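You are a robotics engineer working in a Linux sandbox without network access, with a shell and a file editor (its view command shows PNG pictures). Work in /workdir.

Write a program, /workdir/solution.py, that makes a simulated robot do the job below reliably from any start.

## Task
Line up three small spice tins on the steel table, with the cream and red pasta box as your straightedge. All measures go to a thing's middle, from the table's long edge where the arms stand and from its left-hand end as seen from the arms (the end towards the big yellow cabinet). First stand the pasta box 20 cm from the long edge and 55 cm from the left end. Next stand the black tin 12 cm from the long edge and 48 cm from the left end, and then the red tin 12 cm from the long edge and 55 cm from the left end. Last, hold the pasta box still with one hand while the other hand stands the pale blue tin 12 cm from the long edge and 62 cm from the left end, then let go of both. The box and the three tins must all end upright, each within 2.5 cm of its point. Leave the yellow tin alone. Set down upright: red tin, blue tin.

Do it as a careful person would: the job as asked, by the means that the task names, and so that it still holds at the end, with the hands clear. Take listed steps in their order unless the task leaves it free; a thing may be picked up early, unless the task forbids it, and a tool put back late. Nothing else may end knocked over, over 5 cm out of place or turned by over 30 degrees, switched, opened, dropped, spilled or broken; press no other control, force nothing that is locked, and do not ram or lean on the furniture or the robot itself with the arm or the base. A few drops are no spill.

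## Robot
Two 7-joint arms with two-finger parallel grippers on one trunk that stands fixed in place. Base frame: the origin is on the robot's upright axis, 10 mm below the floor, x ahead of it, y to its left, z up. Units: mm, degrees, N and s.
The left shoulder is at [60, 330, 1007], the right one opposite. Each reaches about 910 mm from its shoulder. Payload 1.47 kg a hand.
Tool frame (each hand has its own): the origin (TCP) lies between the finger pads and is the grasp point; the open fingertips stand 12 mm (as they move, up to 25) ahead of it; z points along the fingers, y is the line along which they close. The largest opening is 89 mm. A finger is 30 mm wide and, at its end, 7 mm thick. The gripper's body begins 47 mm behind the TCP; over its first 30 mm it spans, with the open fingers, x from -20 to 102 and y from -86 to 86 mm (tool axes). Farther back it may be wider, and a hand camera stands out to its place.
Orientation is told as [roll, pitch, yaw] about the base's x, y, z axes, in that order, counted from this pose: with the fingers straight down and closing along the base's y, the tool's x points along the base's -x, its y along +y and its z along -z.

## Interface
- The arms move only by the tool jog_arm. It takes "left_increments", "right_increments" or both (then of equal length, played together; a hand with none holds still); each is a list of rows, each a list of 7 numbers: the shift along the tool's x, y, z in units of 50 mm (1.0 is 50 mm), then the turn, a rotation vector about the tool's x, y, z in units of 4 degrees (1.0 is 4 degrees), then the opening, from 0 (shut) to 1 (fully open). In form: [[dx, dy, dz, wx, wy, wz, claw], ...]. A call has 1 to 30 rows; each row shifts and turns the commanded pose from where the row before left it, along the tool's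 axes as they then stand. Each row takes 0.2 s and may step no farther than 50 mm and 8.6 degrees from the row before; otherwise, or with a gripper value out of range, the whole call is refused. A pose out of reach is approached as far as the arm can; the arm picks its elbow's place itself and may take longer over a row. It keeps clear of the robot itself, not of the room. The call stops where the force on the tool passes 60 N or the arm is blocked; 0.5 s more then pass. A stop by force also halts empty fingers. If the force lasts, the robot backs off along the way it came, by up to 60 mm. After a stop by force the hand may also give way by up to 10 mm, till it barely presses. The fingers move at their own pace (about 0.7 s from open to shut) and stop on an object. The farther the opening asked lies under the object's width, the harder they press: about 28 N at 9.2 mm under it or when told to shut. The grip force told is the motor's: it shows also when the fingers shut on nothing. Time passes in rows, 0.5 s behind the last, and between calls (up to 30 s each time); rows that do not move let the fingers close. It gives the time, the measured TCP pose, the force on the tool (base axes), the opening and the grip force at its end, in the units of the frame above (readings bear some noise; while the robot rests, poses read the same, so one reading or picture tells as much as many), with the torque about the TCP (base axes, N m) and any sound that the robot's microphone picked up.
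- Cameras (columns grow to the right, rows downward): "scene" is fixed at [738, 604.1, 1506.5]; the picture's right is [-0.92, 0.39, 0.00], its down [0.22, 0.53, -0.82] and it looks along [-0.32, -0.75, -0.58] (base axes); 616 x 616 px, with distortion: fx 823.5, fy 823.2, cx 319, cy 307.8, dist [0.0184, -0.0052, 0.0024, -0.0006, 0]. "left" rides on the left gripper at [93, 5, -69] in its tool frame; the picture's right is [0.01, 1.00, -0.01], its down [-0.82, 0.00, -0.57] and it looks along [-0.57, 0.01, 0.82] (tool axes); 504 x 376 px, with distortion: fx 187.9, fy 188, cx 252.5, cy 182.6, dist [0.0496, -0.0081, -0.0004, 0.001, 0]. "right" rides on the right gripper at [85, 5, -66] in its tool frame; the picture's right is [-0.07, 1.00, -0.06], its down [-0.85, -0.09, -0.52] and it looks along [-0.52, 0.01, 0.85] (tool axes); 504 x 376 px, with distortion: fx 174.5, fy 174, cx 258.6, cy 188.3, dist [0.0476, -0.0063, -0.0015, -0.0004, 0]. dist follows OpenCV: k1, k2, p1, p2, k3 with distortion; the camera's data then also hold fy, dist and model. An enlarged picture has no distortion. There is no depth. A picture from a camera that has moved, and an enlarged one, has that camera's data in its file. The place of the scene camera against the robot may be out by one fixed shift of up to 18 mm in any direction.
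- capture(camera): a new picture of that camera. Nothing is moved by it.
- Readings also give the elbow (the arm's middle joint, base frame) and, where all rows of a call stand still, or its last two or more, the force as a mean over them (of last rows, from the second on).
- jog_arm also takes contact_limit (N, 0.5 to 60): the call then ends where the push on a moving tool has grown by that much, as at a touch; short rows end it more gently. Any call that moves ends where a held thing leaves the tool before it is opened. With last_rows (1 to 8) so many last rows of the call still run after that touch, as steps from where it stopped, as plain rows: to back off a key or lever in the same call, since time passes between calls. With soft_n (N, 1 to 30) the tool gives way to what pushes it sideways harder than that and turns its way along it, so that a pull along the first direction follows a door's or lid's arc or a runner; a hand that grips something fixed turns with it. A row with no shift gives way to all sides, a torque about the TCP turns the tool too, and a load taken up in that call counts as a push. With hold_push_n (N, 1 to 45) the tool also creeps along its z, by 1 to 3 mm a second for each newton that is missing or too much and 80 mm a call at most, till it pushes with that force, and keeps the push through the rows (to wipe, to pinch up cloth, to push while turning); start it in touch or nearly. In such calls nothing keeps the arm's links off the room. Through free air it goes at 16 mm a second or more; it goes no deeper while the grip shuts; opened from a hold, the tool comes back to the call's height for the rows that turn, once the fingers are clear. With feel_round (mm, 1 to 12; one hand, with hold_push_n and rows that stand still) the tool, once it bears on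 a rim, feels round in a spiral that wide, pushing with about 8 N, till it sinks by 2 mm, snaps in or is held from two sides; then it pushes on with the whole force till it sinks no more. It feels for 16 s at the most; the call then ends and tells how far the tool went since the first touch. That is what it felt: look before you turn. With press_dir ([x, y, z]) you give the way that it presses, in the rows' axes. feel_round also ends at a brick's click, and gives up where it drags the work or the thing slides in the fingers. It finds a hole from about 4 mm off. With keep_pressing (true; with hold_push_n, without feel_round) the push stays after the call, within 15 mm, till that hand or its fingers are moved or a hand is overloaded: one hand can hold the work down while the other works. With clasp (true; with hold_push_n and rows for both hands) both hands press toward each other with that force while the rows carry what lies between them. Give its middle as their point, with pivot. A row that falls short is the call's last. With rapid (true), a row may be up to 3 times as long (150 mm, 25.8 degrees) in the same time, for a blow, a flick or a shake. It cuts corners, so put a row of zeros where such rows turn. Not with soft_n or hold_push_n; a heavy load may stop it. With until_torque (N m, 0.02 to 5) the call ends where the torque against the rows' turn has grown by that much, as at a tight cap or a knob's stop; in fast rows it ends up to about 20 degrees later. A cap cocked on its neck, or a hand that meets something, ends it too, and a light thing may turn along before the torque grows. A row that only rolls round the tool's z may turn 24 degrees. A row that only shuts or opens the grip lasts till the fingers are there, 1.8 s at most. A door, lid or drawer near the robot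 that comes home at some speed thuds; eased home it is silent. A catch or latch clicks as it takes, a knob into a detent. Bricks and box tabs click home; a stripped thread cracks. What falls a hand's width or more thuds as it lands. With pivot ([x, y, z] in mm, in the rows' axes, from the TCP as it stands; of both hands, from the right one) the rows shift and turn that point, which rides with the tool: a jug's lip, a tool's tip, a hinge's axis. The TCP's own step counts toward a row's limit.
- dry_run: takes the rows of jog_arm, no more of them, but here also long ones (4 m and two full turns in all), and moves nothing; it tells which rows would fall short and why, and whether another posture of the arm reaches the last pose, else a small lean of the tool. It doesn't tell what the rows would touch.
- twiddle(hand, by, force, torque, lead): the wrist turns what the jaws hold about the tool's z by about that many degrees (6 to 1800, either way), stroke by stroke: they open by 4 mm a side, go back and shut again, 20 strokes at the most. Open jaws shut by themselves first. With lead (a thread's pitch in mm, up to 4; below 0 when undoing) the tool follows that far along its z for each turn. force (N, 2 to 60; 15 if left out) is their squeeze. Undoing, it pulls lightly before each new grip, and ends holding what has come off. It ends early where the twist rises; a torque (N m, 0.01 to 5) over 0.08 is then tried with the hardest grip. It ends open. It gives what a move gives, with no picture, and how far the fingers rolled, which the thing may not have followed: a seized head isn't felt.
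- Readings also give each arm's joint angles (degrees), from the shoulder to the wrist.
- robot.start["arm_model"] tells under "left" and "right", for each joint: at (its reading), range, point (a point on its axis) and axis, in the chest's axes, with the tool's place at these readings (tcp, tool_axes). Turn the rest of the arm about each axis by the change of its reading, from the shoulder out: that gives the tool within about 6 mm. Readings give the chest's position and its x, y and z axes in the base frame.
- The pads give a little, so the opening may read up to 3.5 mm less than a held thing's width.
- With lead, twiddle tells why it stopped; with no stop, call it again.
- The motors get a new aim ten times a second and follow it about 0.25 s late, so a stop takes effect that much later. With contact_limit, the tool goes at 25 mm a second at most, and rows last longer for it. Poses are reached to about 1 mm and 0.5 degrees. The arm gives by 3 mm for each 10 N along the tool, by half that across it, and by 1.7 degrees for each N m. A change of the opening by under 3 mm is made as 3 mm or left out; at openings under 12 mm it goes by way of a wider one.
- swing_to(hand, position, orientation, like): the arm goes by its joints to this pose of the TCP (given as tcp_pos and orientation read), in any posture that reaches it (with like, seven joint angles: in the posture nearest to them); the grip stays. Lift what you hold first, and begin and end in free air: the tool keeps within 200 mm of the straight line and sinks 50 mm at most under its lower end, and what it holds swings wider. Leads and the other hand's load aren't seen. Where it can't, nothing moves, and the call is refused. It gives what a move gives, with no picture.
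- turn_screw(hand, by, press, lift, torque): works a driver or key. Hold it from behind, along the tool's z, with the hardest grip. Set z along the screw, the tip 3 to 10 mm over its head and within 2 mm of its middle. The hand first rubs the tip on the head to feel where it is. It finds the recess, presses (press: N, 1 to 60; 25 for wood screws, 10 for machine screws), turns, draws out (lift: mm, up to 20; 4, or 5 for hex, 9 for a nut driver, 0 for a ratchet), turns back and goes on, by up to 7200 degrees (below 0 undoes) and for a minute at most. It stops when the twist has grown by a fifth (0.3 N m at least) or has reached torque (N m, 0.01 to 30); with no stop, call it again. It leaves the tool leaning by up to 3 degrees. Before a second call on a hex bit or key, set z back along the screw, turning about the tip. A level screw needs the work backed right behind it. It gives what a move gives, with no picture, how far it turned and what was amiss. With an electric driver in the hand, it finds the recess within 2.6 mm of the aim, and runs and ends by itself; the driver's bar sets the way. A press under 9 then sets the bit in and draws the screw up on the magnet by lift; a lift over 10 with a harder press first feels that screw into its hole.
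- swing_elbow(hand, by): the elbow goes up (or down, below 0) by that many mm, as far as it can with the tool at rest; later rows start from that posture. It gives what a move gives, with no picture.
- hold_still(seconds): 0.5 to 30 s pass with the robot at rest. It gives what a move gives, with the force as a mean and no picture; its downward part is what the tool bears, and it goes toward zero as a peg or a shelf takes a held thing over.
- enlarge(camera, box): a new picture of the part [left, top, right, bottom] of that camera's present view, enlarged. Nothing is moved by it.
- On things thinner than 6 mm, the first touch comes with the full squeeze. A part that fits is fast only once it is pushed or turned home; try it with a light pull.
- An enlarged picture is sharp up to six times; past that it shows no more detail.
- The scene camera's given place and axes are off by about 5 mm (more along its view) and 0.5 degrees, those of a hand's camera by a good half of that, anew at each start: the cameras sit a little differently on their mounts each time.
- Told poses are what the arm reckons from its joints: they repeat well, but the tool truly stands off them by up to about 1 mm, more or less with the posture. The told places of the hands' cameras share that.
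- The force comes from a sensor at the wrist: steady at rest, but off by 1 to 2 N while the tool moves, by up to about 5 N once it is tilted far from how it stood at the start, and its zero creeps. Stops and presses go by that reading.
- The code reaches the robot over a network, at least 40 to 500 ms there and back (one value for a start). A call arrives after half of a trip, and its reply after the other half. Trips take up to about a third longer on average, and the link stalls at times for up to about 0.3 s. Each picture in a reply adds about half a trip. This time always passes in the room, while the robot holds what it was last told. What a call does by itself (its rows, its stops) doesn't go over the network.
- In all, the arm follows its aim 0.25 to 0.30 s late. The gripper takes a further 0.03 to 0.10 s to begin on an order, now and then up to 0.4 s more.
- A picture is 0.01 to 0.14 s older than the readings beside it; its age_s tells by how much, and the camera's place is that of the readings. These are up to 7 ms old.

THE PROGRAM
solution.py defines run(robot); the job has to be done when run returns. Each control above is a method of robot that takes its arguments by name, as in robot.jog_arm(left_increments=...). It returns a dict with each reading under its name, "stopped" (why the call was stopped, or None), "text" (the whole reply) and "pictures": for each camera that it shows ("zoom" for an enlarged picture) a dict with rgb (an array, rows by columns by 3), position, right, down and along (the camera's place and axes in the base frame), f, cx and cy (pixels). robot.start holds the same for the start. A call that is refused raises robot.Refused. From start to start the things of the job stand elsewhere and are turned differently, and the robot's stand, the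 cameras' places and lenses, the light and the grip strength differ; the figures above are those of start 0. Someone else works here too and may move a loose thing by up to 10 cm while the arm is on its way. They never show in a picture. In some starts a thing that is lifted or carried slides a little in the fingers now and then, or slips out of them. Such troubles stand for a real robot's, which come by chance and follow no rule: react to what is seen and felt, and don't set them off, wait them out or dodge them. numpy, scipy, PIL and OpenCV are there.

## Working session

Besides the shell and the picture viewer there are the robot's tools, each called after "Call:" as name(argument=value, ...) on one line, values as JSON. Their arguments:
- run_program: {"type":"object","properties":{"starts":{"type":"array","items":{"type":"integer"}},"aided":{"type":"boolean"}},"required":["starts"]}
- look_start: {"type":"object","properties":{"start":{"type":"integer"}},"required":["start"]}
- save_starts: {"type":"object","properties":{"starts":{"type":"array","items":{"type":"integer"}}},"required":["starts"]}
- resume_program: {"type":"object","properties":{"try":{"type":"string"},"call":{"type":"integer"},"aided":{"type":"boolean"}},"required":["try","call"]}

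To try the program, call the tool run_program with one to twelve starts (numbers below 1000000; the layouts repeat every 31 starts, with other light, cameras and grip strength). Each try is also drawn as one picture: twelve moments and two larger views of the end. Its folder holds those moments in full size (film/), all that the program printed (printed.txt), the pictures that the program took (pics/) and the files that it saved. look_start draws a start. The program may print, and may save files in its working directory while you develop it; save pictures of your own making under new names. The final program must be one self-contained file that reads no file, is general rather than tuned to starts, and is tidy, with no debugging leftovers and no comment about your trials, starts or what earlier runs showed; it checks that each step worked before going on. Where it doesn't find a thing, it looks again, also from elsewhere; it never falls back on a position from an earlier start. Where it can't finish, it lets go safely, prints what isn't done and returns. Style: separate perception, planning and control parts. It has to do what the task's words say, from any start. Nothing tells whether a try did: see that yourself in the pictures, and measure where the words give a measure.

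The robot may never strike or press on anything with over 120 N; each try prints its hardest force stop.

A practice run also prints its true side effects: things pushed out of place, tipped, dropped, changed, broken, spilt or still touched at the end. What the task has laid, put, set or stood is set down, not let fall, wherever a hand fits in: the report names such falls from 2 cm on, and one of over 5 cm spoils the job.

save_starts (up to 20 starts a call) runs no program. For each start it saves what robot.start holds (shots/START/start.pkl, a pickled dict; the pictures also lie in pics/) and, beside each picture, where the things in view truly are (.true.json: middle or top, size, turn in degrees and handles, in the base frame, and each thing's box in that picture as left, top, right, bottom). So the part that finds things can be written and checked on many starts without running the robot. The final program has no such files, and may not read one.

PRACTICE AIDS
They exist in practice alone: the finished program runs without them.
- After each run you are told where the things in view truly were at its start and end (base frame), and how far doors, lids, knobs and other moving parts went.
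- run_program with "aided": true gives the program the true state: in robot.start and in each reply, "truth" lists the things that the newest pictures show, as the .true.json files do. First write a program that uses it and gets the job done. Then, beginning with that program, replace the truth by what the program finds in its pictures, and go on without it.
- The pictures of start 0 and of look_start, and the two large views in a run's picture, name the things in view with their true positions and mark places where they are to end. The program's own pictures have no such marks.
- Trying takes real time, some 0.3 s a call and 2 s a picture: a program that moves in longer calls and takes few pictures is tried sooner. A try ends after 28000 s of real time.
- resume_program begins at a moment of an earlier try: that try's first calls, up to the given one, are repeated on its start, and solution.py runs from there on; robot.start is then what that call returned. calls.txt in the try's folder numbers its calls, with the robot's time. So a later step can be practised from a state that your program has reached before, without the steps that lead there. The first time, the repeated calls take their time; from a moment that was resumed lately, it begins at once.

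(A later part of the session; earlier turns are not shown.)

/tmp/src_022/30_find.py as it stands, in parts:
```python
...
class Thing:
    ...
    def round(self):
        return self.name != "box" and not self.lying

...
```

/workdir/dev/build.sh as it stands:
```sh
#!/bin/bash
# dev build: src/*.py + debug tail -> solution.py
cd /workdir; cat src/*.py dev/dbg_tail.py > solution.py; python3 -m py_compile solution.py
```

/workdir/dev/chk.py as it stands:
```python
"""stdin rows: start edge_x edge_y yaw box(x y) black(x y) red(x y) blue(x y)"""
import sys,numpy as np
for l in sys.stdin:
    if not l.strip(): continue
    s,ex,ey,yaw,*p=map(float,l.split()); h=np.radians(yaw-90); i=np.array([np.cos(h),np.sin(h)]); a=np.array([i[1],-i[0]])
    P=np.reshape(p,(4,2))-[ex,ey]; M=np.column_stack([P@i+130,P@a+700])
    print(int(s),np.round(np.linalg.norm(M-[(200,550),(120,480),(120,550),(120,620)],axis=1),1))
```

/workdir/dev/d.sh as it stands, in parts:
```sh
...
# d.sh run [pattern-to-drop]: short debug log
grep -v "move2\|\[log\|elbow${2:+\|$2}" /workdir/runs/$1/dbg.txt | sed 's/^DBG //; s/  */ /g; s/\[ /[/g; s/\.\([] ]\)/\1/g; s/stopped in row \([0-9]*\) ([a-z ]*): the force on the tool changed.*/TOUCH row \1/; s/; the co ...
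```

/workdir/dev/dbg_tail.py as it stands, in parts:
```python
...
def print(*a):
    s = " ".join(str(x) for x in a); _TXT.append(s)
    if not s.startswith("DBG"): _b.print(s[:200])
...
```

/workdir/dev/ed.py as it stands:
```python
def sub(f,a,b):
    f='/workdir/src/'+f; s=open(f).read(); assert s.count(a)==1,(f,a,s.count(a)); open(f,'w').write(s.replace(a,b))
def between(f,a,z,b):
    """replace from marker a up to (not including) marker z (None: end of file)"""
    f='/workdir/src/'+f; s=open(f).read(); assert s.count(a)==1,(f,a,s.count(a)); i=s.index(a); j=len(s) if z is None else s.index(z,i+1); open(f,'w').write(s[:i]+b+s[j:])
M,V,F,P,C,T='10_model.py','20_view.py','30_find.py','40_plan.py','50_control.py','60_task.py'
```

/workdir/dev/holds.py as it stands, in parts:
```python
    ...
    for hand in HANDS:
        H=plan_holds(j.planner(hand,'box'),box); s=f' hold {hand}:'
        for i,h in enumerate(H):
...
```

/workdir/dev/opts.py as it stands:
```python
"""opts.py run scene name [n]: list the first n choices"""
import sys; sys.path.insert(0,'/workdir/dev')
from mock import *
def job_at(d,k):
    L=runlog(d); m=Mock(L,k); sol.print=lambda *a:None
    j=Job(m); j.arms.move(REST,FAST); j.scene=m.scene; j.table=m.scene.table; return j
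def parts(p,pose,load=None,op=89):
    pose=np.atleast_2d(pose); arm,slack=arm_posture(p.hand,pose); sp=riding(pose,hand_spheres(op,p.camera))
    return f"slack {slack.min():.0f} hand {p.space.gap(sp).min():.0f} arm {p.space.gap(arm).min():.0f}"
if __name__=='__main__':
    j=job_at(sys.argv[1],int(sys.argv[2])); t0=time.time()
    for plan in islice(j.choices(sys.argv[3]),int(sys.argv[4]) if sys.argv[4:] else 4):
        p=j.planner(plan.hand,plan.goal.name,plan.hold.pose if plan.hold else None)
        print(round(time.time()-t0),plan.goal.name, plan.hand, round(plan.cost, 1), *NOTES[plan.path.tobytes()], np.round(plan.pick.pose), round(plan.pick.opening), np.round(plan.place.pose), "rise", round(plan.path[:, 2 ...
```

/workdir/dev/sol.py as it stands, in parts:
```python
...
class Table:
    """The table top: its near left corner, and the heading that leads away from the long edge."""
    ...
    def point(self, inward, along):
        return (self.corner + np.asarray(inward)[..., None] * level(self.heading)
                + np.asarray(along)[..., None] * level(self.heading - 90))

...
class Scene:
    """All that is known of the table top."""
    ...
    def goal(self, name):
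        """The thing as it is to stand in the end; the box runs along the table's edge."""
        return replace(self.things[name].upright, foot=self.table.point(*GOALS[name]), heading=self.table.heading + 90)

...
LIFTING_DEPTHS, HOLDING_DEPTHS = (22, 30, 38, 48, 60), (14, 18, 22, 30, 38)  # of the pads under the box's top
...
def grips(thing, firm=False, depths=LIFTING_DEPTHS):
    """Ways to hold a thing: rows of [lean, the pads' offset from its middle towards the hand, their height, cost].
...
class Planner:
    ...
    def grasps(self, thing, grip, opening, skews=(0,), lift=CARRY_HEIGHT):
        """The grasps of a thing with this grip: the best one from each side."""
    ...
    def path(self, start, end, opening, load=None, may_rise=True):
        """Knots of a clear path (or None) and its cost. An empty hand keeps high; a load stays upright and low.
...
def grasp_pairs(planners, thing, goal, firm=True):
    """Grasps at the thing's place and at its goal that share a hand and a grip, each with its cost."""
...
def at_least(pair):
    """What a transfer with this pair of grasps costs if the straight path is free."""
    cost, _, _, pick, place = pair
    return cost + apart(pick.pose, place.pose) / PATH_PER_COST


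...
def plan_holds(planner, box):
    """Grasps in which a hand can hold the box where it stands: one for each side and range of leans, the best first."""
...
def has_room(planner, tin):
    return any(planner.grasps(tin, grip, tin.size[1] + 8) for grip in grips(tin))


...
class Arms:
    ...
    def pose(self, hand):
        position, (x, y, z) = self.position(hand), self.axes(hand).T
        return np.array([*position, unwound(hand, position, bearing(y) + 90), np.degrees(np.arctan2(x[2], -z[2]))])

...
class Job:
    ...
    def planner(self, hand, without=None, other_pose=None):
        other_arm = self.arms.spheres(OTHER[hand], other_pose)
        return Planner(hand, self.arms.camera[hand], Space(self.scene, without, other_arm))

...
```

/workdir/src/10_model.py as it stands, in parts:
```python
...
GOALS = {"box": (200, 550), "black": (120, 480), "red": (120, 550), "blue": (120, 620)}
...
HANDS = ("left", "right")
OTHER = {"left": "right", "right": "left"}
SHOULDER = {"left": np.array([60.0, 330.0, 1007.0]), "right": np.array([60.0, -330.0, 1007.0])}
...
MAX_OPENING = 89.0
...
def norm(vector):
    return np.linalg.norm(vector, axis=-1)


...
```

```bash
cd /workdir && cat dev/load.py; sed -n 1,140p src/30_find.py; for d in runs/0{11,12,13,14,15,19,20,21}_*; do [ -f $d/dbg.txt ] && echo $d $(grep -m1 "DBG scene" $d/dbg.txt | cut -c10-48); done | sed 's/runs\///' | awk '{print}' | sort -t t -k3 -n | column -c 200
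```

```text
import glob,json,pickle,sys,os,time
import numpy as np
from PIL import Image
sys.path.insert(0,'/workdir/dev')
from mont import mont
src=''.join(open(f).read() for f in sorted(glob.glob('/workdir/src/*.py')))
open('/workdir/dev/sol.py','w').write(src)
from sol import *
import sol
np.set_printoptions(precision=1,suppress=True,linewidth=200)
SURVEYS={int(d.split('start')[1]):d for d in glob.glob('/workdir/runs/00[45]_start*')}
def pic(f):
    p=json.load(open(f[:-4]+'.json')); p['rgb']=np.array(Image.open(f).convert('RGB')); return p
def truth(s):
    th={}
    for f in glob.glob(f'/workdir/shots/{s}/pics/*.true.json'):
        for t in json.load(open(f))['things']: th[t['name']]=t
    return th
def old_views(s):
    d=SURVEYS[s]; log=pickle.load(open(d+'/log.pkl','rb'))[2:]
    fs=[f for f in sorted(glob.glob(d+'/pics/*.png')) if '000_' not in f and 'zoom' not in f]
    out=[]
    for f,(h,t,st) in zip(fs,log):
        p=pic(f); pose=np.array(t,float); pose[:3]=st[h+'_tcp_pos']
        cam=(p['position']-pose[:3])@tool_axes(pose)
        v=View(h,p,np.vstack([riding(pose,hand_spheres(89,cam)),arm_posture(h,pose)[0]])); v.rgb=p['rgb']; v.cam=cam; out.append(v)
    return out
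def show_masks(vs):
    ims=[]
    for v in vs:
        im=v.rgb.copy(); im[v.bare]=im[v.bare]*[.6,1,.5]; im[~v.open]=im[~v.open]*[.5,.5,.5]+[0,0,110]; ims.append(im)
    return ims
NAMES={'pasta box':'box','pepper tin':'black','chilli powder tin':'red','aniseed tin':'blue'}
def draw_map(tb,things,H,label=''):
    im=cv2.applyColorMap((H/330*255).astype('u1'),cv2.COLORMAP_TURBO)[...,::-1].copy(); im[H==0]=235
    k=2.2; im=cv2.resize(im,None,fx=k,fy=k,interpolation=0)
    for t in things:
        m=(tb.measures(t.corners())+22.5)/5*k
        cv2.fillConvexPoly(im,cv2.convexHull(m[:,::-1].astype('i4')),dict(box=(200,170,120),red=(200,0,0),black=(0,0,0),blue=(120,170,220),yellow=(220,190,0)).get(t.name,(255,0,255)))
    for g in GOALS.values(): cv2.drawMarker(im,(int((g[1]+22.5)/5*k),int((g[0]+22.5)/5*k)),(0,140,0),0,8)
    im=im[::-1].copy(); cv2.putText(im,str(label),(3,im.shape[0]-4),0,.5,(0,0,0),2); im[0]=0; im[:,0]=0; return im

def start_views(s):
    d=pickle.load(open(f'/workdir/shots/{s}/start.pkl','rb')); out=[]
    for h in HANDS:
        p=d['pictures'][h]; pose=np.array([*d[h+'_tcp_pos'],180,0.]); cam=(p['position']-pose[:3])@tool_axes(pose)
        out.append(View(h,p,riding(pose,hand_spheres(89,cam))))
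    return out
def report(s,tb,T):
    th=truth(s); e=th['sorting table edge']; b=T['box']; tr=th['pasta box']
    print(s,tb.measures(np.array(e['top']))-[130,700],round(tb.top-e['top'][2],1),len(T),*[T[v].foot[:2]-th[k]['centre'][:2] for k,v in NAMES.items()],'size',b.size[:2]-tr['size'][:2],round(b.size[2]+tb.top-tr['foot_top_z'][1],1),round(wrap(b.heading-tr['yaw'],180),1))

def runlog(d):
    return pickle.load(open(f'/workdir/runs/{d}/dbg.pkl','rb'))
sol.DBG=lambda *a: None
class FakeArms(Arms):
    def __init__(self,cams): self.camera=cams; self.asked_opening={h:89 for h in HANDS}
def run_scenes(L):
    out=[]
    for h,p,st in L:
        if h=='scene': out.append((Scene(Table(**st['table']),{n:Thing(**t) for n,t in st['things'].items()},st['heights']),st))
    return out
def run_view(L,i,correct=True):
    st=run_scenes(L)[0][1]; a=FakeArms(st['cams']); h,p,a.state=L[i]; v=a.view(h,p); v.pose=a.pose(h); v.state=a.state
    if correct: v.origin,v.axes=remounted(v,st['mounts'][h])
    return v
def survey_views(L,k):
    idx=[i for i,e in enumerate(L) if e[0]=='scene']
    return [run_view(L,i) for i in [i for i in range(idx[k]) if L[i][1] is not None][-10:]]
def crops(vs,p,n=64,k=2):
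    return [cv2.resize(cv2.getRectSubPix(v.rgb,(n,n),tuple(map(float,np.clip(v.project(np.array(p,float)),0,[503,375])))),None,fx=k,fy=k,interpolation=cv2.INTER_CUBIC) for v in vs]
def fk_points(model,q,chest):
    R=np.eye(3); t=np.zeros(3); pts=[]
    for p,a,q0,qi in zip(np.array(model['point']),np.array(model['axis']),model['at'],q):
        pts.append(R@p+t); r=Rotation.from_rotvec(a*(qi-q0),degrees=True).as_matrix(); t=t+R@(p-r@p); R=R@r
    return np.array(pts+[R@model['tcp']+t])+chest
@dataclass
class Table:
    """The table top: its near left corner, and the heading that leads away from the long edge."""
    corner: np.ndarray
    heading: float

    @property
    def top(self):
        return self.corner[2]

    def point(self, inward, along):
        return (self.corner + np.asarray(inward)[..., None] * level(self.heading)
                + np.asarray(along)[..., None] * level(self.heading - 90))

    def measures(self, points):
        offset = points - self.corner
        return np.stack([offset @ level(self.heading), offset @ level(self.heading - 90)], axis=-1)


@dataclass
class Thing:
    """A tin or the box: the middle of its foot, and its size along its heading, across it and up.

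    A tin that lies on its side has its lid towards its heading, and counts as a block.
    """
    name: str
    foot: np.ndarray
    size: np.ndarray
    heading: float = 0.0
    lying: bool = False

    @property
    def round(self):
        return self.name != "box" and not self.lying

    @property
    def upright(self):
        return replace(self, size=TIN_SIZE, lying=False) if self.lying else self

    @property
    def axes(self):
        return np.array([level(self.heading), level(self.heading + 90), UP])

    @property
    def middle(self):
        return self.foot + self.size[2] / 2 * UP

    def near(self, other, distance, turn):
        in_line = self.round or abs(wrap(self.heading - other.heading, 360 if self.lying else 180)) < turn
        return self.lying == other.lying and in_line and norm(self.foot - other.foot) < distance

    def corners(self, grown=0.0):
        if self.round:
            ring = level(np.arange(0, 360, 20.0))[:, :2]
        else:
            ring = np.array([[1, 1], [-1, 1], [-1, -1], [1, -1]])
        signs = np.array([[*place, up] for up in (-1, 1) for place in ring])
        return self.middle + signs * (self.size / 2 + grown) @ self.axes

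    def hides(self, origin, points):
        """Whether it stands between a camera and each point."""
        axes = replace(self, heading=bearing(origin - self.foot)).axes if self.round else self.axes
        start, run = (origin - self.middle) @ axes.T, (points - origin) @ axes.T + 1e-9
        one, other = (self.size / 2 - start) / run, (-self.size / 2 - start) / run
        return np.minimum(one, other).max(axis=-1) < np.minimum(np.maximum(one, other).min(axis=-1), 1)

    def distance(self, points):
        """How far each point lies outside it (below 0 inside)."""
        local = (points - self.middle) @ self.axes.T
        if self.round:
            beyond = [np.hypot(local[..., 0], local[..., 1]) - self.size[0] / 2]
        else:
            beyond = [np.abs(local[..., k]) - self.size[k] / 2 for k in (0, 1)]
        beyond.append(np.abs(local[..., 2]) - self.size[2] / 2)
        return np.sqrt(sum(np.maximum(b, 0) ** 2 for b in beyond)) + np.minimum(np.maximum.reduce(beyond), 0)


def fit_edges(views, model, values, feature, reaches, slack):
    """Fit a model's edges to the pictures.

    model(values) gives points on the edges and each edge's outward direction;
    feature(view) gives an image that falls off outwards across them.
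    reaches are the search widths in mm of the rounds; slack is how far each value may well move.
    Returns the values and the share of the points in view that lie on an edge.
    """
    first = np.array(values, float)
    values, share = first, 0.0
    images = [feature(view) for view in views]
    for reach in reaches:
        points, outward = model(values)
        found, tried = [], 0
        for view, image in zip(views, images):
            pixels = view.project(points)
            along = view.project(points + np.cross(UP, outward)) - pixels
            normal = unit(along[:, ::-1] * [1, -1])
            normal *= np.sign(dot(normal, view.project(points + outward) - pixels))[:, None]
            scale = view.focal[0] / np.maximum((points - view.origin) @ view.axes[2], 50)
            steps = np.linspace(-1, 1, 41) * np.maximum(reach * scale, 2.0)[:, None]
            line = pixels[:, None] + steps[..., None] * normal[:, None]
            seen = sample(view.open, line).min(axis=1) > 0.99
            fall = sample(image, line - normal[:, None]) - sample(image, line + normal[:, None])
            index = np.flatnonzero(seen & (fall.max(axis=1) > 0.05))
            found.append((view, index, line[index, fall.argmax(axis=1)[index]], normal[index] / scale[index, None]))
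            tried += seen.sum()

        def misses(trial):
            places = model(trial)[0]
            return np.concatenate([dot(view.project(places[index]) - edge, normal) for view, index, edge, normal in found])

        values = optimize.least_squares(lambda trial: np.append(misses(trial), (trial - first) / slack), values,
                                        loss="cauchy", f_scale=max(2.0, reach / 4), x_scale=slack, max_nfev=30).x
        share = (np.abs(misses(values)) < 4).sum() / max(tried, 20)
    return values, share


def find_table(views):
    """The table top from where the bare patches end towards the robot and towards the left."""
    rims = []
    for view in views:
        filled = ndimage.binary_fill_holes(view.bare)
        dark = morph(view.open & (view.colour[..., 0] < -0.35), cv2.MORPH_DILATE, 4)
        rows, columns = np.nonzero(morph(filled, cv2.MORPH_GRADIENT, 1) & ~filled & dark)
        if len(rows):
            rims.append((view, view.rays(np.column_stack([columns, rows])), filled))

    def rim_points(top, outward):
        found = []
        for view, rays, filled in rims:
            points = view.origin + rays * ((top - view.origin[2]) / rays[:, 2:])
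            found.append(points[sample(filled, view.project(points - 15 * outward)) > 0.5])
        return np.concatenate(found)

    def best_line(points, outward):
        counts = ndimage.gaussian_filter1d(np.histogram(points @ outward, 1000, (-1000, 1000))[0] * 1.0, 2)
        return counts.max(), (2 * counts.argmax() - 999) * outward

    best = (0, None)
    for top in np.arange(-220, 0, 10) + SHOULDER["left"][2]:
        near, left = rim_points(top, level(180)), rim_points(top, level(90))
        for heading in np.arange(-25, 25.1, 0.5):bash: column: command not found
```

```bash
cd /workdir && sed -n '/^class Scene/,$p' src/30_find.py; cat > dev/range.py <<'EOF'
import glob,re,numpy as np
R={}
for f in sorted(glob.glob('/workdir/runs/0*/dbg.txt')):
    s=int(f.split('start')[1].split('/')[0])
    for l in open(f):
        m=re.match(r'DBG scene \[\s*(\S+)\s+(\S+)\s+([-\d.]+)\s*\] (\S+)',l)
        if m:
            x,y,z,h=map(float,m.groups()); a=np.radians(h)
            R[s]=(round(x+200*np.cos(a)+550*np.sin(a)),round(y+200*np.sin(a)-550*np.cos(a)),round(z),round(h)); break
for k in range(31):
    r=[(s,*v) for s,v in sorted(R.items()) if s%31==k]
    if r: print(k,*r)
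A=np.array(list(R.values())); print(A.min(0),A.max(0))
EOF
python3 dev/range.py
```

```text
class Scene:
    """All that is known of the table top."""
    table: Table
    things: dict
    heights: np.ndarray

    def goal(self, name):
        """The thing as it is to stand in the end; the box runs along the table's edge."""
        return replace(self.things[name].upright, foot=self.table.point(*GOALS[name]), heading=self.table.heading + 90)

    def in_place(self, name, distance, turn):
        return name in self.things and self.things[name].near(self.goal(name), distance, turn)

    def with_room_round(self, name):
        """The scene with the low patches right beside a thing taken for table that the thing hides or shades."""
        beside = self.things[name].distance(table_grid(self.table, HEIGHT_CELL)) < 50
        return replace(self, heights=np.where(beside & (self.heights <= THIN_RIM_HEIGHT), 0, self.heights))


def understand(views, table):
    box = find_box(views, table)
    things = {"box": box} if box else {}
    things.update(find_tins(views, table, list(things.values())))
    if any(name not in things for name in GOALS if name != "box"):
        things = {**find_lying_tins(views, table, list(things.values())), **things}
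    return Scene(table, things, height_map(views, table, things.values()))


def is_gone(views, thing):
    """Whether a view shows bare table where the thing stood."""
    return any(view.sees_table(thing.corners(grown=-10)).mean() > 0.6 for view in views)


def confirm(view, thing):
    """The thing as a close view shows it, or None if it is not about where it is expected."""
    if thing.lying:
        return None if is_gone([view], thing) else thing
    if thing.round:
        lid, likeness = find_lid([view], thing.foot + TIN_HEIGHT * UP, reach=16)
        # A slanting view takes a slight error in the lid's height for a shift along its line of sight.
        sight = (lid - view.origin) / (lid - view.origin)[2] - UP
        lid = lid + sight * np.clip(dot(thing.foot - lid, sight) / (dot(sight, sight) + 0.1), -3, 3)
        print("DBG confirm", thing.name, np.round(lid - thing.foot, 1), round(likeness, 2))
        return replace(thing, foot=lid - TIN_HEIGHT * UP) if likeness > 0.3 else None
    box, share = refine_box([view], thing, 0.5)
    print("DBG confirm box", np.round(box.foot - thing.foot, 1), np.round(box.size - thing.size, 1), round(box.heading - thing.heading, 1), round(share, 2))
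    return replace(box, size=thing.size) if share > 0.6 else None


0 (0, 642, -155, 909, -3) (31, 640, -158, 910, -3) (62, 641, -157, 909, -3) (93, 642, -157, 906, -3)
1 (1, 656, -197, 898, -6) (32, 657, -195, 897, -6) (63, 656, -196, 900, -6) (94, 658, -194, 897, -6)
2 (2, 639, -97, 898, -2) (33, 639, -96, 897, -2) (64, 638, -97, 903, -2) (95, 640, -97, 902, -2)
3 (3, 697, -88, 898, 2) (34, 695, -87, 901, 2) (65, 697, -88, 899, 2) (96, 699, -89, 893, 2)
4 (4, 655, -61, 903, 5) (35, 655, -61, 902, 5) (66, 655, -60, 905, 5) (97, 655, -60, 906, 5)
5 (5, 647, -152, 892, -3) (36, 648, -152, 891, -3) (67, 648, -152, 892, -3) (98, 647, -151, 890, -3)
6 (6, 689, -114, 904, -3) (37, 690, -112, 899, -3) (68, 690, -113, 901, -3) (99, 692, -113, 901, -3)
7 (7, 678, -130, 894, -6) (38, 677, -129, 895, -6) (69, 679, -131, 899, -6) (100, 677, -130, 894, -6)
8 (8, 683, -48, 898, 1) (39, 683, -47, 897, 1) (70, 683, -49, 899, 1) (101, 681, -48, 900, 1)
9 (9, 601, -151, 899, 0) (40, 605, -150, 898, 0) (71, 603, -148, 897, 0) (102, 602, -147, 900, 0)
10 (10, 667, -124, 888, -4) (41, 667, -123, 894, -3) (72, 667, -124, 892, -4) (103, 666, -124, 893, -4)
11 (11, 606, -38, 905, 1) (42, 606, -40, 909, 1) (73, 606, -39, 908, 1) (104, 606, -40, 908, 1)
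12 (12, 636, -97, 895, 3) (43, 636, -95, 891, 3) (74, 636, -96, 893, 3)
13 (13, 648, -165, 901, -1) (44, 649, -163, 898, -1) (75, 649, -165, 898, -2)
14 (14, 640, -89, 898, 0) (45, 639, -90, 895, 0) (76, 638, -89, 897, 0)
15 (15, 654, -117, 889, -1) (46, 653, -115, 889, -1) (77, 652, -113, 889, -1)
16 (16, 633, -200, 903, -6) (47, 632, -201, 907, -6) (78, 632, -200, 905, -6)
17 (17, 587, -210, 894, -7) (48, 584, -208, 894, -7) (79, 587, -209, 898, -7)
18 (18, 669, -177, 907, -3) (80, 670, -178, 904, -3)
19 (19, 676, -170, 888, -6) (81, 676, -170, 890, -6)
[ 584 -210  888   -7] [699 -38 910   5]
```

```bash
cd /workdir/dev && cat > ext.py <<'EOF'
from opts import *
j=job_at('021_start101',3); sc0=j.scene
for x,y,h in [(700,-210,-7),(700,-210,0),(690,-190,-4),(715,-225,-6),(715,-150,4),(575,-25,5),(715,-25,6),(575,-225,-7)]:
    tb=Table(np.zeros(3),h); tb=Table(np.array([x,y,890.])-tb.point(200,550),h)
    sc=Scene(tb,dict(sc0.things),sc0.heights*0)
    for n in ('box','black','red'): sc.things[n]=sc.goal(n)
    sc.things['blue']=replace(sc.things['blue'],foot=tb.point(170,760))
    for n in list(sc.things):
        if n not in GOALS: del sc.things[n]
    j.scene=sc; j.table=tb; box=sc.things['box']; blue=sc.things['blue']; goal=sc.goal('blue'); print(x,y,h)
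    for hand in HANDS:
        H=plan_holds(j.planner(hand,'box'),box); s=f' hold {hand}:'
        for i,hh in enumerate(H):
            p=j.planner(OTHER[hand],'blue',hh.pose)
            c=[at_least(q) for q in grasp_pairs([p],blue,goal)]
            s+=f" (h{hh.pose[3]:.0f} l{hh.pose[4]:.0f} c{hh.cost:.0f} {'R' if has_room(p,goal) else '-'} {min(c,default=0):.0f})"
        print(s)
EOF
python3 ext.py
```

```text
700 -210 -7
 hold left:
 hold right: (h83 l66 c1 - 0) (h83 l72 c1 - 0) (h83 l54 c1 - 0) (h83 l84 c1 - 0) (h83 l42 c1 - 0) (h83 l30 c2 - 0)
700 -210 0
 hold left: (h-90 l78 c2 R 4) (h-90 l84 c1 R 4) (h-90 l66 c3 R 4)
 hold right: (h90 l78 c1 - 0) (h90 l84 c1 - 0) (h90 l66 c1 - 0) (h90 l54 c2 - 0) (h90 l42 c3 R 0)
690 -190 -4
 hold left: (h-94 l78 c2 R 4) (h-94 l84 c1 R 4) (h-94 l66 c3 R 4)
 hold right: (h86 l66 c1 - 0) (h86 l72 c1 - 0) (h86 l54 c1 - 0) (h86 l84 c1 - 0) (h86 l42 c1 - 0) (h86 l30 c2 - 0) (h86 l18 c6 R 0)
715 -225 -6
 hold left:
 hold right: (h84 l72 c1 - 0) (h84 l66 c1 - 0) (h84 l84 c1 - 0) (h84 l54 c1 - 0) (h84 l42 c3 - 0)
715 -150 4
 hold left: (h-86 l66 c1 R 4) (h-86 l72 c1 R 4) (h-86 l84 c1 R 4) (h-86 l54 c3 R 4)
 hold right: (h94 l84 c1 - 0) (h94 l78 c2 - 0) (h94 l66 c4 - 0)
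575 -25 5
 hold left: (h-85 l60 c1 R 5) (h-85 l48 c1 R 5) (h-85 l72 c1 R 5) (h-85 l42 c1 R 5) (h-85 l84 c0 R 5) (h-85 l30 c1 R 5) (h-85 l18 c1 R 5) (h-85 l6 c1 R 5) (h95 l-15 c1 R 5)
 hold right: (h95 l60 c1 - 0) (h95 l48 c1 - 0) (h95 l72 c1 - 0) (h95 l42 c1 - 0) (h95 l84 c1 - 0) (h95 l30 c1 - 0) (h95 l18 c1 R 11) (h95 l6 c1 R 12) (h-85 l-15 c1 R 11) (h-85 l0 c2 R 13) (h95 l-15 c5 R 14)
715 -25 6
 hold left: (h-84 l66 c1 R 5) (h-84 l72 c1 R 5) (h-84 l54 c1 R 5) (h-84 l84 c0 R 5) (h-84 l42 c2 R 5)
 hold right: (h96 l88 c1 - 0) (h96 l78 c2 - 0) (h96 l66 c5 - 0)
575 -225 -7
 hold left: (h-97 l60 c1 R 4) (h-97 l54 c1 R 4) (h-97 l72 c1 R 4) (h-97 l84 c1 R 4) (h-97 l42 c1 R 4)
 hold right: (h83 l60 c1 - 0) (h83 l48 c1 - 0) (h83 l72 c1 - 0) (h83 l42 c1 - 0) (h83 l84 c1 - 0) (h83 l18 c1 R 15) (h83 l30 c1 - 0) (h83 l6 c1 R 15) (h-97 l12 c1 R 14) (h-97 l6 c1 R 14) (h-97 l24 c1 R 14) (h-97 l36 c1 R 15) (h83 l-15 c1 R 14) (h-97 l-15 c1 R 15) (h-97 l88 c2 - 0) (h-97 l48 c3 - 0) (h-97 l78 c3 - 0) (h-97 l60 c4 - 0)
```

```bash
cd /workdir && cat > /tmp/e2.py <<'EOF'
import sys; sys.path.insert(0,'/workdir/dev')
from ed import *
between(P,'def plan_holds(','def has_room','''def plan_holds(planner, box):
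    """Grasps in which a hand can hold the box where it stands: one for each side and range of leans, the best first.

    Only where the hand cannot reach the box squarely does it meet it a little askew.
    """
    def cost(grip, grasp):
        nearer = norm(box.foot - SHOULDER[planner.hand]) - norm(grasp.pose[:3] - SHOULDER[planner.hand])
        return grasp.cost + 0.3 * grip[3] - nearer / 15 + abs(grip[0] - 50) / 30

    def holds(*skews):
        return [(cost(grip, grasp), grasp) for grip in grips(box, depths=HOLDING_DEPTHS)
                for grasp in planner.grasps(box, grip, MAX_OPENING, skews, lift=0)]

    kinds = {}
    for _, grasp in sorted(holds(0) or holds(-5, 5) or holds(-10, 10), key=lambda hold: hold[0]):
        kinds.setdefault((grasp.pose[3] > 0, grasp.pose[4] // 12), grasp)
    return list(kinds.values())


''')
EOF
python3 /tmp/e2.py && dev/build.sh && cd dev && sed -i 's/^for x,y,h in .*/for x,y,h in [(700,-210,-7),(676,-239,-7),(685,-215,-5),(715,-225,-6)]:/' ext.py && python3 ext.py | grep -v "hold right"; python3 opts.py 020_start79 4 blue 3; python3 mock.py 020_start79 | cut -c1-220
```

```text
700 -210 -7
 hold left: (h-92 l88 c3 R 4) (h-92 l78 c3 R 4)
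676 -239 -7
 hold left: (h-97 l88 c4 R 4) (h-97 l78 c5 R 4)
685 -215 -5
 hold left: (h-95 l88 c2 R 4) (h-95 l78 c3 R 4) (h-95 l66 c5 R 4)
715 -225 -6
 hold left: (h-86 l88 c3 R 4) (h-86 l78 c4 R 4)
8 blue right 6.6 [6.  0.7 4.1 0.6] offset 0 depth 29 [ 554. -345.  933.   45.   65.] 89 [ 496. -271.  933.   45.   65.] rise 30 hold [ 587. -207. 1087.  -97.   42.] | slack 42 hand 28 arm 83 | slack 34 hand 8 arm 98
11 blue right 6.6 [6.  0.8 3.9 0.6] offset 0 depth 29 [ 555. -343.  935. -128.  -25.] 89 [ 498. -270.  935. -135.  -25.] rise 30 hold [ 587. -207. 1087.  -97.   42.] | slack 33 hand 32 arm 98 | slack 23 hand 10 arm 98
14 blue right 6.8 [6.1 0.6 4.8 0.7] offset 0 depth 29 [ 554. -344.  934.   52.   47.] 89 [ 497. -271.  934.   45.   47.] rise 30 hold [ 587. -207. 1087.  -97.   42.] | slack 36 hand 33 arm 98 | slack 20 hand 8 arm 98
DBG scene [455.6 361.4 898. ] -7.02 box [702. 179.] [138.  60. 200.] 83 yellow [ 750. -101.] blue [ 557. -342.] black [574.  98.] red [504.  -8.] done set()
DBG plan box left 22.0 [6.3 2.2 1.2 6.3] offset 32 depth 60 [ 707.  215. 1038.  -97.   88.] 89 [ 470. -178. 1038.  -97.   88.] rise 30
DBG scene [455.6 361.4 898. ] -7.02 box [ 465. -214.] [138.  60. 200.] 83 yellow [ 750. -101.] blue [ 557. -342.] black [574.  98.] red [504.  -8.] done set()
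DBG plan box right 2.4 [2.  0.9 1.  0.5] offset 0 depth 38 [ 465. -214. 1064.   83.    0.] 89 [ 587. -209. 1064.   83.    0.] rise 30
DBG scene [455.6 361.4 898. ] -7.02 box [ 587. -209.] [138.  60. 200.] 83 yellow [ 750. -101.] blue [ 557. -342.] black [574.  98.] red [504.  -8.] done {'box'}
DBG plan black right 5.3 [2.9 0.8 0.9 2.4] offset 0 depth 29 [573.  99. 935. 150. -25.] 89 [ 515. -129.  935.  150.  -25.] rise 34
DBG scene [455.6 361.4 898. ] -7.02 box [ 587. -209.] [138.  60. 200.] 83 yellow [ 750. -101.] blue [ 557. -342.] black [ 516. -130.] red [504.  -8.] done {'box', 'black'}
DBG plan red right 10.5 [8.8 0.5 6.1 1.8] offset 0 depth 25 [503.  -7. 939. 120. -25.] 89 [ 507. -198.  939.  120.  -25.] rise 30
DBG scene [455.6 361.4 898. ] -7.02 box [ 587. -209.] [138.  60. 200.] 83 yellow [ 750. -101.] blue [ 557. -342.] black [ 516. -130.] red [ 507. -199.] done {'red', 'box', 'black'}
DBG plan blue right 6.1 [5.5 0.7 3.6 0.6] offset 0 depth 29 [ 555. -345.  933.   45.   65.] 89 [ 496. -271.  933.   45.   65.] rise 30 hold [ 591. -179. 1087.  -97.   42.]
DBG scene [455.6 361.4 898. ] -7.02 box [ 587. -209.] [138.  60. 200.] 83 yellow [ 750. -101.] blue [ 499. -269.] black [ 516. -130.] red [ 507. -199.] done {'red', 'box', 'blue', 'black'}
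robot time 375.2 cpu 142
```

Call:
run_program(starts=[110,141,172,49,50,128])

```text
start 110: the program ran to its end; ended at 582 s after 318 calls; force stops 0; side effects: none; picture: runs/023_start110/film.png
truly, at the start (base frame, mm): pasta box middle [704.0, 181.0, 997.0], turned 83.0 degrees; sorting table edge top [500.0, -348.0, 896.0], turned 83.0 degrees; pepper tin middle [575.0, 97.0, 927.0], turned -82.0 degrees; chilli powder tin middle [504.0, -8.0, 927.0], turned -154.0 degrees; aniseed tin middle [558.0, -342.0, 927.0], turned -1.0 degrees; passata bottle middle [640.0, -49.0, 1006.0], turned 32.0 degrees
truly, at the end (base frame, mm): pasta box middle [587.0, -216.0, 997.0], turned 83.0 degrees; sorting table edge top [500.0, -348.0, 896.0], turned 83.0 degrees; pepper tin middle [515.0, -130.0, 927.0], turned -102.0 degrees; chilli powder tin middle [508.0, -201.0, 927.0], turned -162.0 degrees; aniseed tin middle [500.0, -264.0, 927.0], turned 29.0 degrees
Looking again: the pasta box was held up on its way and set down
Looking again: the black tin was held up on its way and set down

start 141: the program ran to its end; ended at 610 s after 330 calls; force stops 0; side effects: none; picture: runs/023_start141/film.png
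truly, at the start (base frame, mm): pasta box middle [704.0, 181.0, 997.0], turned 83.0 degrees; sorting table edge top [500.0, -348.0, 896.0], turned 83.0 degrees; pepper tin middle [575.0, 97.0, 927.0], turned -82.0 degrees; chilli powder tin middle [504.0, -8.0, 927.0], turned -154.0 degrees; aniseed tin middle [558.0, -342.0, 927.0], turned -1.0 degrees; passata bottle middle [640.0, -49.0, 1006.0], turned 32.0 degrees
truly, at the end (base frame, mm): pasta box middle [586.0, -205.0, 997.0], turned 83.0 degrees; sorting table edge top [500.0, -348.0, 896.0], turned 83.0 degrees; pepper tin middle [518.0, -129.0, 927.0], turned -82.0 degrees; chilli powder tin middle [508.0, -199.0, 927.0], turned -169.0 degrees; aniseed tin middle [500.0, -267.0, 927.0], turned -8.0 degrees
Looking again: the pale blue tin is not where it was

start 172: the program ran to its end; ended at 529 s after 283 calls; force stops 0; side effects: none; picture: runs/023_start172/film.png
truly, at the start (base frame, mm): pasta box middle [704.0, 181.0, 997.0], turned 83.0 degrees; sorting table edge top [500.0, -348.0, 896.0], turned 83.0 degrees; pepper tin middle [575.0, 97.0, 927.0], turned -82.0 degrees; chilli powder tin middle [504.0, -8.0, 927.0], turned -154.0 degrees; aniseed tin middle [558.0, -342.0, 927.0], turned -1.0 degrees; passata bottle middle [640.0, -49.0, 1006.0], turned 32.0 degrees
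truly, at the end (base frame, mm): pasta box middle [587.0, -206.0, 997.0], turned 83.0 degrees; sorting table edge top [500.0, -348.0, 896.0], turned 83.0 degrees; pepper tin middle [519.0, -129.0, 927.0], turned -82.0 degrees; chilli powder tin middle [508.0, -201.0, 927.0], turned -170.0 degrees; aniseed tin middle [502.0, -269.0, 927.0], turned 13.0 degrees

start 49: the program ran to its end; ended at 430 s after 218 calls; force stops 0; side effects: none; picture: runs/023_start49/film.png
truly, at the start (base frame, mm): pasta box middle [731.0, 43.0, 1002.0], turned 87.0 degrees; sorting table edge top [591.0, -321.0, 905.0], turned 87.0 degrees; pepper tin middle [599.0, 105.0, 936.0], turned -178.0 degrees; chilli powder tin middle [531.0, 35.0, 936.0], turned 88.0 degrees; aniseed tin middle [637.0, -399.0, 936.0], turned -157.0 degrees; coffee brick middle [651.0, 251.0, 976.0], turned 119.0 degrees
truly, at the end (base frame, mm): pasta box middle [671.0, -177.0, 1002.0], turned 87.0 degrees; sorting table edge top [591.0, -321.0, 905.0], turned 87.0 degrees; pepper tin middle [594.0, -104.0, 936.0], turned -178.0 degrees; chilli powder tin middle [592.0, -172.0, 936.0], turned 41.0 degrees; aniseed tin middle [587.0, -241.0, 936.0], turned -136.0 degrees

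start 50: the program ran to its end; ended at 461 s after 265 calls; force stops 0; side effects: none; picture: runs/023_start50/film.png
truly, at the start (base frame, mm): pasta box middle [739.0, 108.0, 979.0], turned 84.0 degrees; sorting table edge top [592.0, -312.0, 890.0], turned 84.0 degrees; pepper tin middle [650.0, 191.0, 921.0], turned 31.0 degrees; chilli powder tin middle [556.0, 85.0, 921.0], turned 26.0 degrees; aniseed tin middle [649.0, -383.0, 921.0], turned -29.0 degrees
truly, at the end (base frame, mm): pasta box middle [675.0, -165.0, 979.0], turned 85.0 degrees; sorting table edge top [592.0, -312.0, 890.0], turned 84.0 degrees; pepper tin middle [603.0, -92.0, 921.0], turned 9.0 degrees; chilli powder tin middle [595.0, -162.0, 921.0], turned -11.0 degrees; aniseed tin middle [589.0, -232.0, 921.0], turned -14.0 degrees
Looking again: the red tin is not where it was

start 128: the program ran to its end; ended at 578 s after 279 calls; force stops 0; side effects: none; picture: runs/023_start128/film.png
truly, at the start (base frame, mm): pasta box middle [782.0, 198.0, 998.0], turned 95.0 degrees; sorting table edge top [598.0, -214.0, 902.0], turned 95.0 degrees; pepper tin middle [632.0, 330.0, 933.0], turned -75.0 degrees; chilli powder tin middle [535.0, 134.0, 933.0], turned -15.0 degrees; aniseed tin middle [705.0, -209.0, 933.0], turned 120.0 degrees; passata bottle middle [556.0, -318.0, 1012.0], turned 121.0 degrees; vinegar bottle middle [655.0, 213.0, 1022.0], turned 162.0 degrees
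truly, at the end (base frame, mm): pasta box middle [654.0, -60.0, 998.0], turned 95.0 degrees; sorting table edge top [598.0, -214.0, 902.0], turned 95.0 degrees; pepper tin middle [572.0, 3.0, 933.0], turned 0.0 degrees; chilli powder tin middle [577.0, -65.0, 933.0], turned -15.0 degrees; aniseed tin middle [580.0, -136.0, 933.0], turned 97.0 degrees; passata bottle middle [556.0, -318.0, 1012.0], turned 121.0 degrees
```

```bash
cd /workdir && python3 dev/chk.py <<'EOF'
110 500 -348 83 587 -216 515 -130 508 -201 500 -264
141 500 -348 83 586 -205 518 -129 508 -199 500 -267
172 500 -348 83 587 -206 519 -129 508 -201 502 -269
49 591 -321 87 671 -177 594 -104 592 -172 587 -241
50 592 -312 84 675 -165 603 -92 595 -162 589 -232
128 598 -214 95 654 -60 572 3 577 -65 580 -136
EOF
for s in 110 141 172 49 50 128; do echo == $s; grep "DBG plan\|dry\|refused" runs/023_start$s/dbg.txt | sed 's/  */ /g' | cut -c1-200; done
```

```text
110 [8.4 2.5 3.1 3.4]
141 [3.2 1.3 1.2 0.4]
172 [1.8 2.2 3.1 2.7]
49 [3.1 3.5 3.4 1.8]
50 [5.6 2.1 2.7 1.5]
128 [1.7 3.4 2.1 1.3]
== 110
DBG plan box left 21.7 [6.4 2.3 1.1 5.8] offset 33 depth 48 [ 707. 216. 1048. -97. 88.] 89 [ 461. -248. 1048. -97. 88.] rise 30
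DBG plan box right 11.4 [5.9 1.3 1.5 5.5] offset 33 depth 38 [ 554. 198. 1059. 78. 84.] 89 [ 582. -246. 1059. 83. 84.] rise 30
DBG plan black right 4.9 [2.7 0.8 0.8 2.2] offset 0 depth 29 [572. 99. 932. 142. -25.] 89 [ 514. -129. 932. 142. -25.] rise 30
DBG plan black right 7.4 [5.5 3.5 0.9 1.8] offset 0 depth 29 [583. 38. 932. 158. -25.] 89 [ 514. -129. 932. 150. -25.] rise 30
DBG plan red right 11.0 [9.3 0.3 7.6 1.8] offset 0 depth 25 [500. -6. 936. -52. 29.] 89 [ 506. -198. 936. -60. 29.] rise 30
DBG plan blue right 8.6 [7.7 1. 5.4 0.9] offset 0 depth 29 [ 554. -349. 930. 52. 59.] 89 [ 498. -272. 930. 83. 59.] rise 30 hold [ 587. -204. 1086. -97. 42.]
== 141
DBG plan box left 21.4 [6.4 2.5 0.9 5.7] offset 32 depth 38 [ 707. 215. 1057. -97. 88.] 89 [ 469. -179. 1057. -97. 88.] rise 30
DBG plan box right 2.4 [2. 0.9 0.9 0.5] offset 0 depth 38 [ 466. -213. 1061. 83. 0.] 89 [ 587. -209. 1061. 83. 0.] rise 30
DBG plan black right 4.9 [2.9 0.8 1. 2. ] offset 0 depth 29 [572. 98. 930. 150. -25.] 89 [ 514. -129. 930. 150. -25.] rise 30
DBG plan red left 11.0 [9.1 0.4 7.4 1.9] offset 0 depth 29 [499. -10. 928. 8. 65.] 89 [ 504. -199. 928. -7. 65.] rise 30
DBG plan blue right 7.0 [6.3 0.8 4.3 0.6] offset 0 depth 29 [ 556. -347. 930. -128. -25.] 89 [ 497. -270. 930. -135. -25.] rise 30 hold [ 586. -206. 1083. -97. 42.]
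DBG plan blue right 6.9 [6.2 0.7 4.4 0.7] offset 0 depth 29 [ 529. -393. 930. -128. -25.] 89 [ 497. -270. 930. -135. -25.] rise 30 hold [ 585. -206. 1083. -97. 42.]
== 172
DBG plan box left 20.9 [6.2 2.4 0.9 5.4] offset 31 depth 38 [ 708. 215. 1055. -97. 88.] 89 [ 471. -179. 1055. -97. 88.] rise 30
DBG plan box right 2.4 [1.9 0.9 0.9 0.5] offset 0 depth 38 [ 469. -215. 1059. 83. 0.] 89 [ 588. -209. 1059. 83. 0.] rise 30
DBG plan black right 5.0 [2.9 0.8 1. 2. ] offset 0 depth 29 [574. 98. 928. 150. -25.] 89 [ 516. -129. 928. 150. -25.] rise 30
DBG plan red left 11.0 [9.3 0.4 7.5 1.8] offset 0 depth 29 [501. -10. 926. 7. 65.] 89 [ 505. -199. 926. -7. 65.] rise 30
DBG plan blue right 6.6 [5.9 0.6 4.6 0.7] offset 0 depth 29 [ 558. -347. 928. 68. 41.] 89 [ 500. -271. 928. 82. 41.] rise 30 hold [ 589. -204. 1081. -97. 42.]
== 49
DBG plan box right 6.0 [5.1 1. 1.6 0.9] offset 30 depth 48 [ 730. 8. 1050. 87. 88.] 89 [ 668. -211. 1050. 87. 88.] rise 30
DBG plan black right 5.0 [3.7 0.9 2.6 1.3] offset 0 depth 29 [599. 103. 942. 30. 23.] 89 [ 593. -104. 942. 30. 23.] rise 30
DBG plan red right 7.9 [6.1 0.5 4.8 1.8] offset 0 depth 29 [533. 32. 942. 98. 29.] 89 [ 589. -175. 942. 52. 29.] rise 30
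DBG plan blue right 5.5 [4.6 0.7 3.5 0.9] offset 0 depth 29 [ 638. -403. 942. 60. 23.] 89 [ 586. -245. 942. 83. 23.] rise 30 hold [ 674. -130. 1062. -93. 66.]
== 50
DBG plan box right 5.4 [4.3 0.8 1. 1.1] offset 29 depth 48 [ 733. 74. 1022. 84. 84.] 89 [ 672. -203. 1022. 84. 84.] rise 30
DBG plan black left 4.2 [2.8 0.4 2.1 1.3] offset 0 depth 29 [647. 190. 929. 52. 23.] 89 [601. -94. 929. 30. 23.] rise 30
DBG plan red right 8.9 [6.7 0.6 5.2 2.2] offset 0 depth 29 [554. 83. 929. 97. 35.] 89 [ 594. -164. 929. 52. 35.] rise 30
DBG plan red right 9.1 [6.4 0.6 4.2 2.7] offset 0 depth 29 [588. 138. 929. -97. -25.] 89 [ 594. -164. 929. -135. -25.] rise 32
DBG plan blue right 4.2 [3.3 0.7 2.2 0.9] offset 0 depth 29 [ 646. -385. 929. 45. 29.] 89 [ 587. -234. 929. 60. 29.] rise 30 hold [ 678. -123. 1034. -96. 72.]
== 128
DBG plan box left 31.4 TURN 12 skew 9 [ 1.9 7.5 14.8] offset 43 depth 60 [ 776. 245. 1031. -76. 88.] 89 [ 766. 243. 1031. -64. 88.] rise 0
DBG plan box left 21.4 [18.6 11.3 2.5 2.8] offset 33 depth 30 [ 771. 231. 1065. -65. 36.] 74 [ 652. -25. 1065. -85. 36.] rise 30
DBG plan black left 8.6 [4.7 0.9 2.8 3.9] offset 0 depth 29 [629. 331. 938. -30. 23.] 89 [568. 2. 938. 45. 23.] rise 30
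DBG plan red left 7.6 [6. 0.6 4.3 1.6] offset 0 depth 29 [ 532. 132. 938. -128. -25.] 89 [ 574. -68. 938. -128. -25.] rise 30
DBG plan blue right 21.0 [18.4 10.7 5.2 2.6] offset 0 depth 25 [ 703. -208. 943. -23. 23.] 68 [ 580. -135. 943. -45. 23.] rise 30 hold [ 651. -14. 1065. -85. 36.]
```

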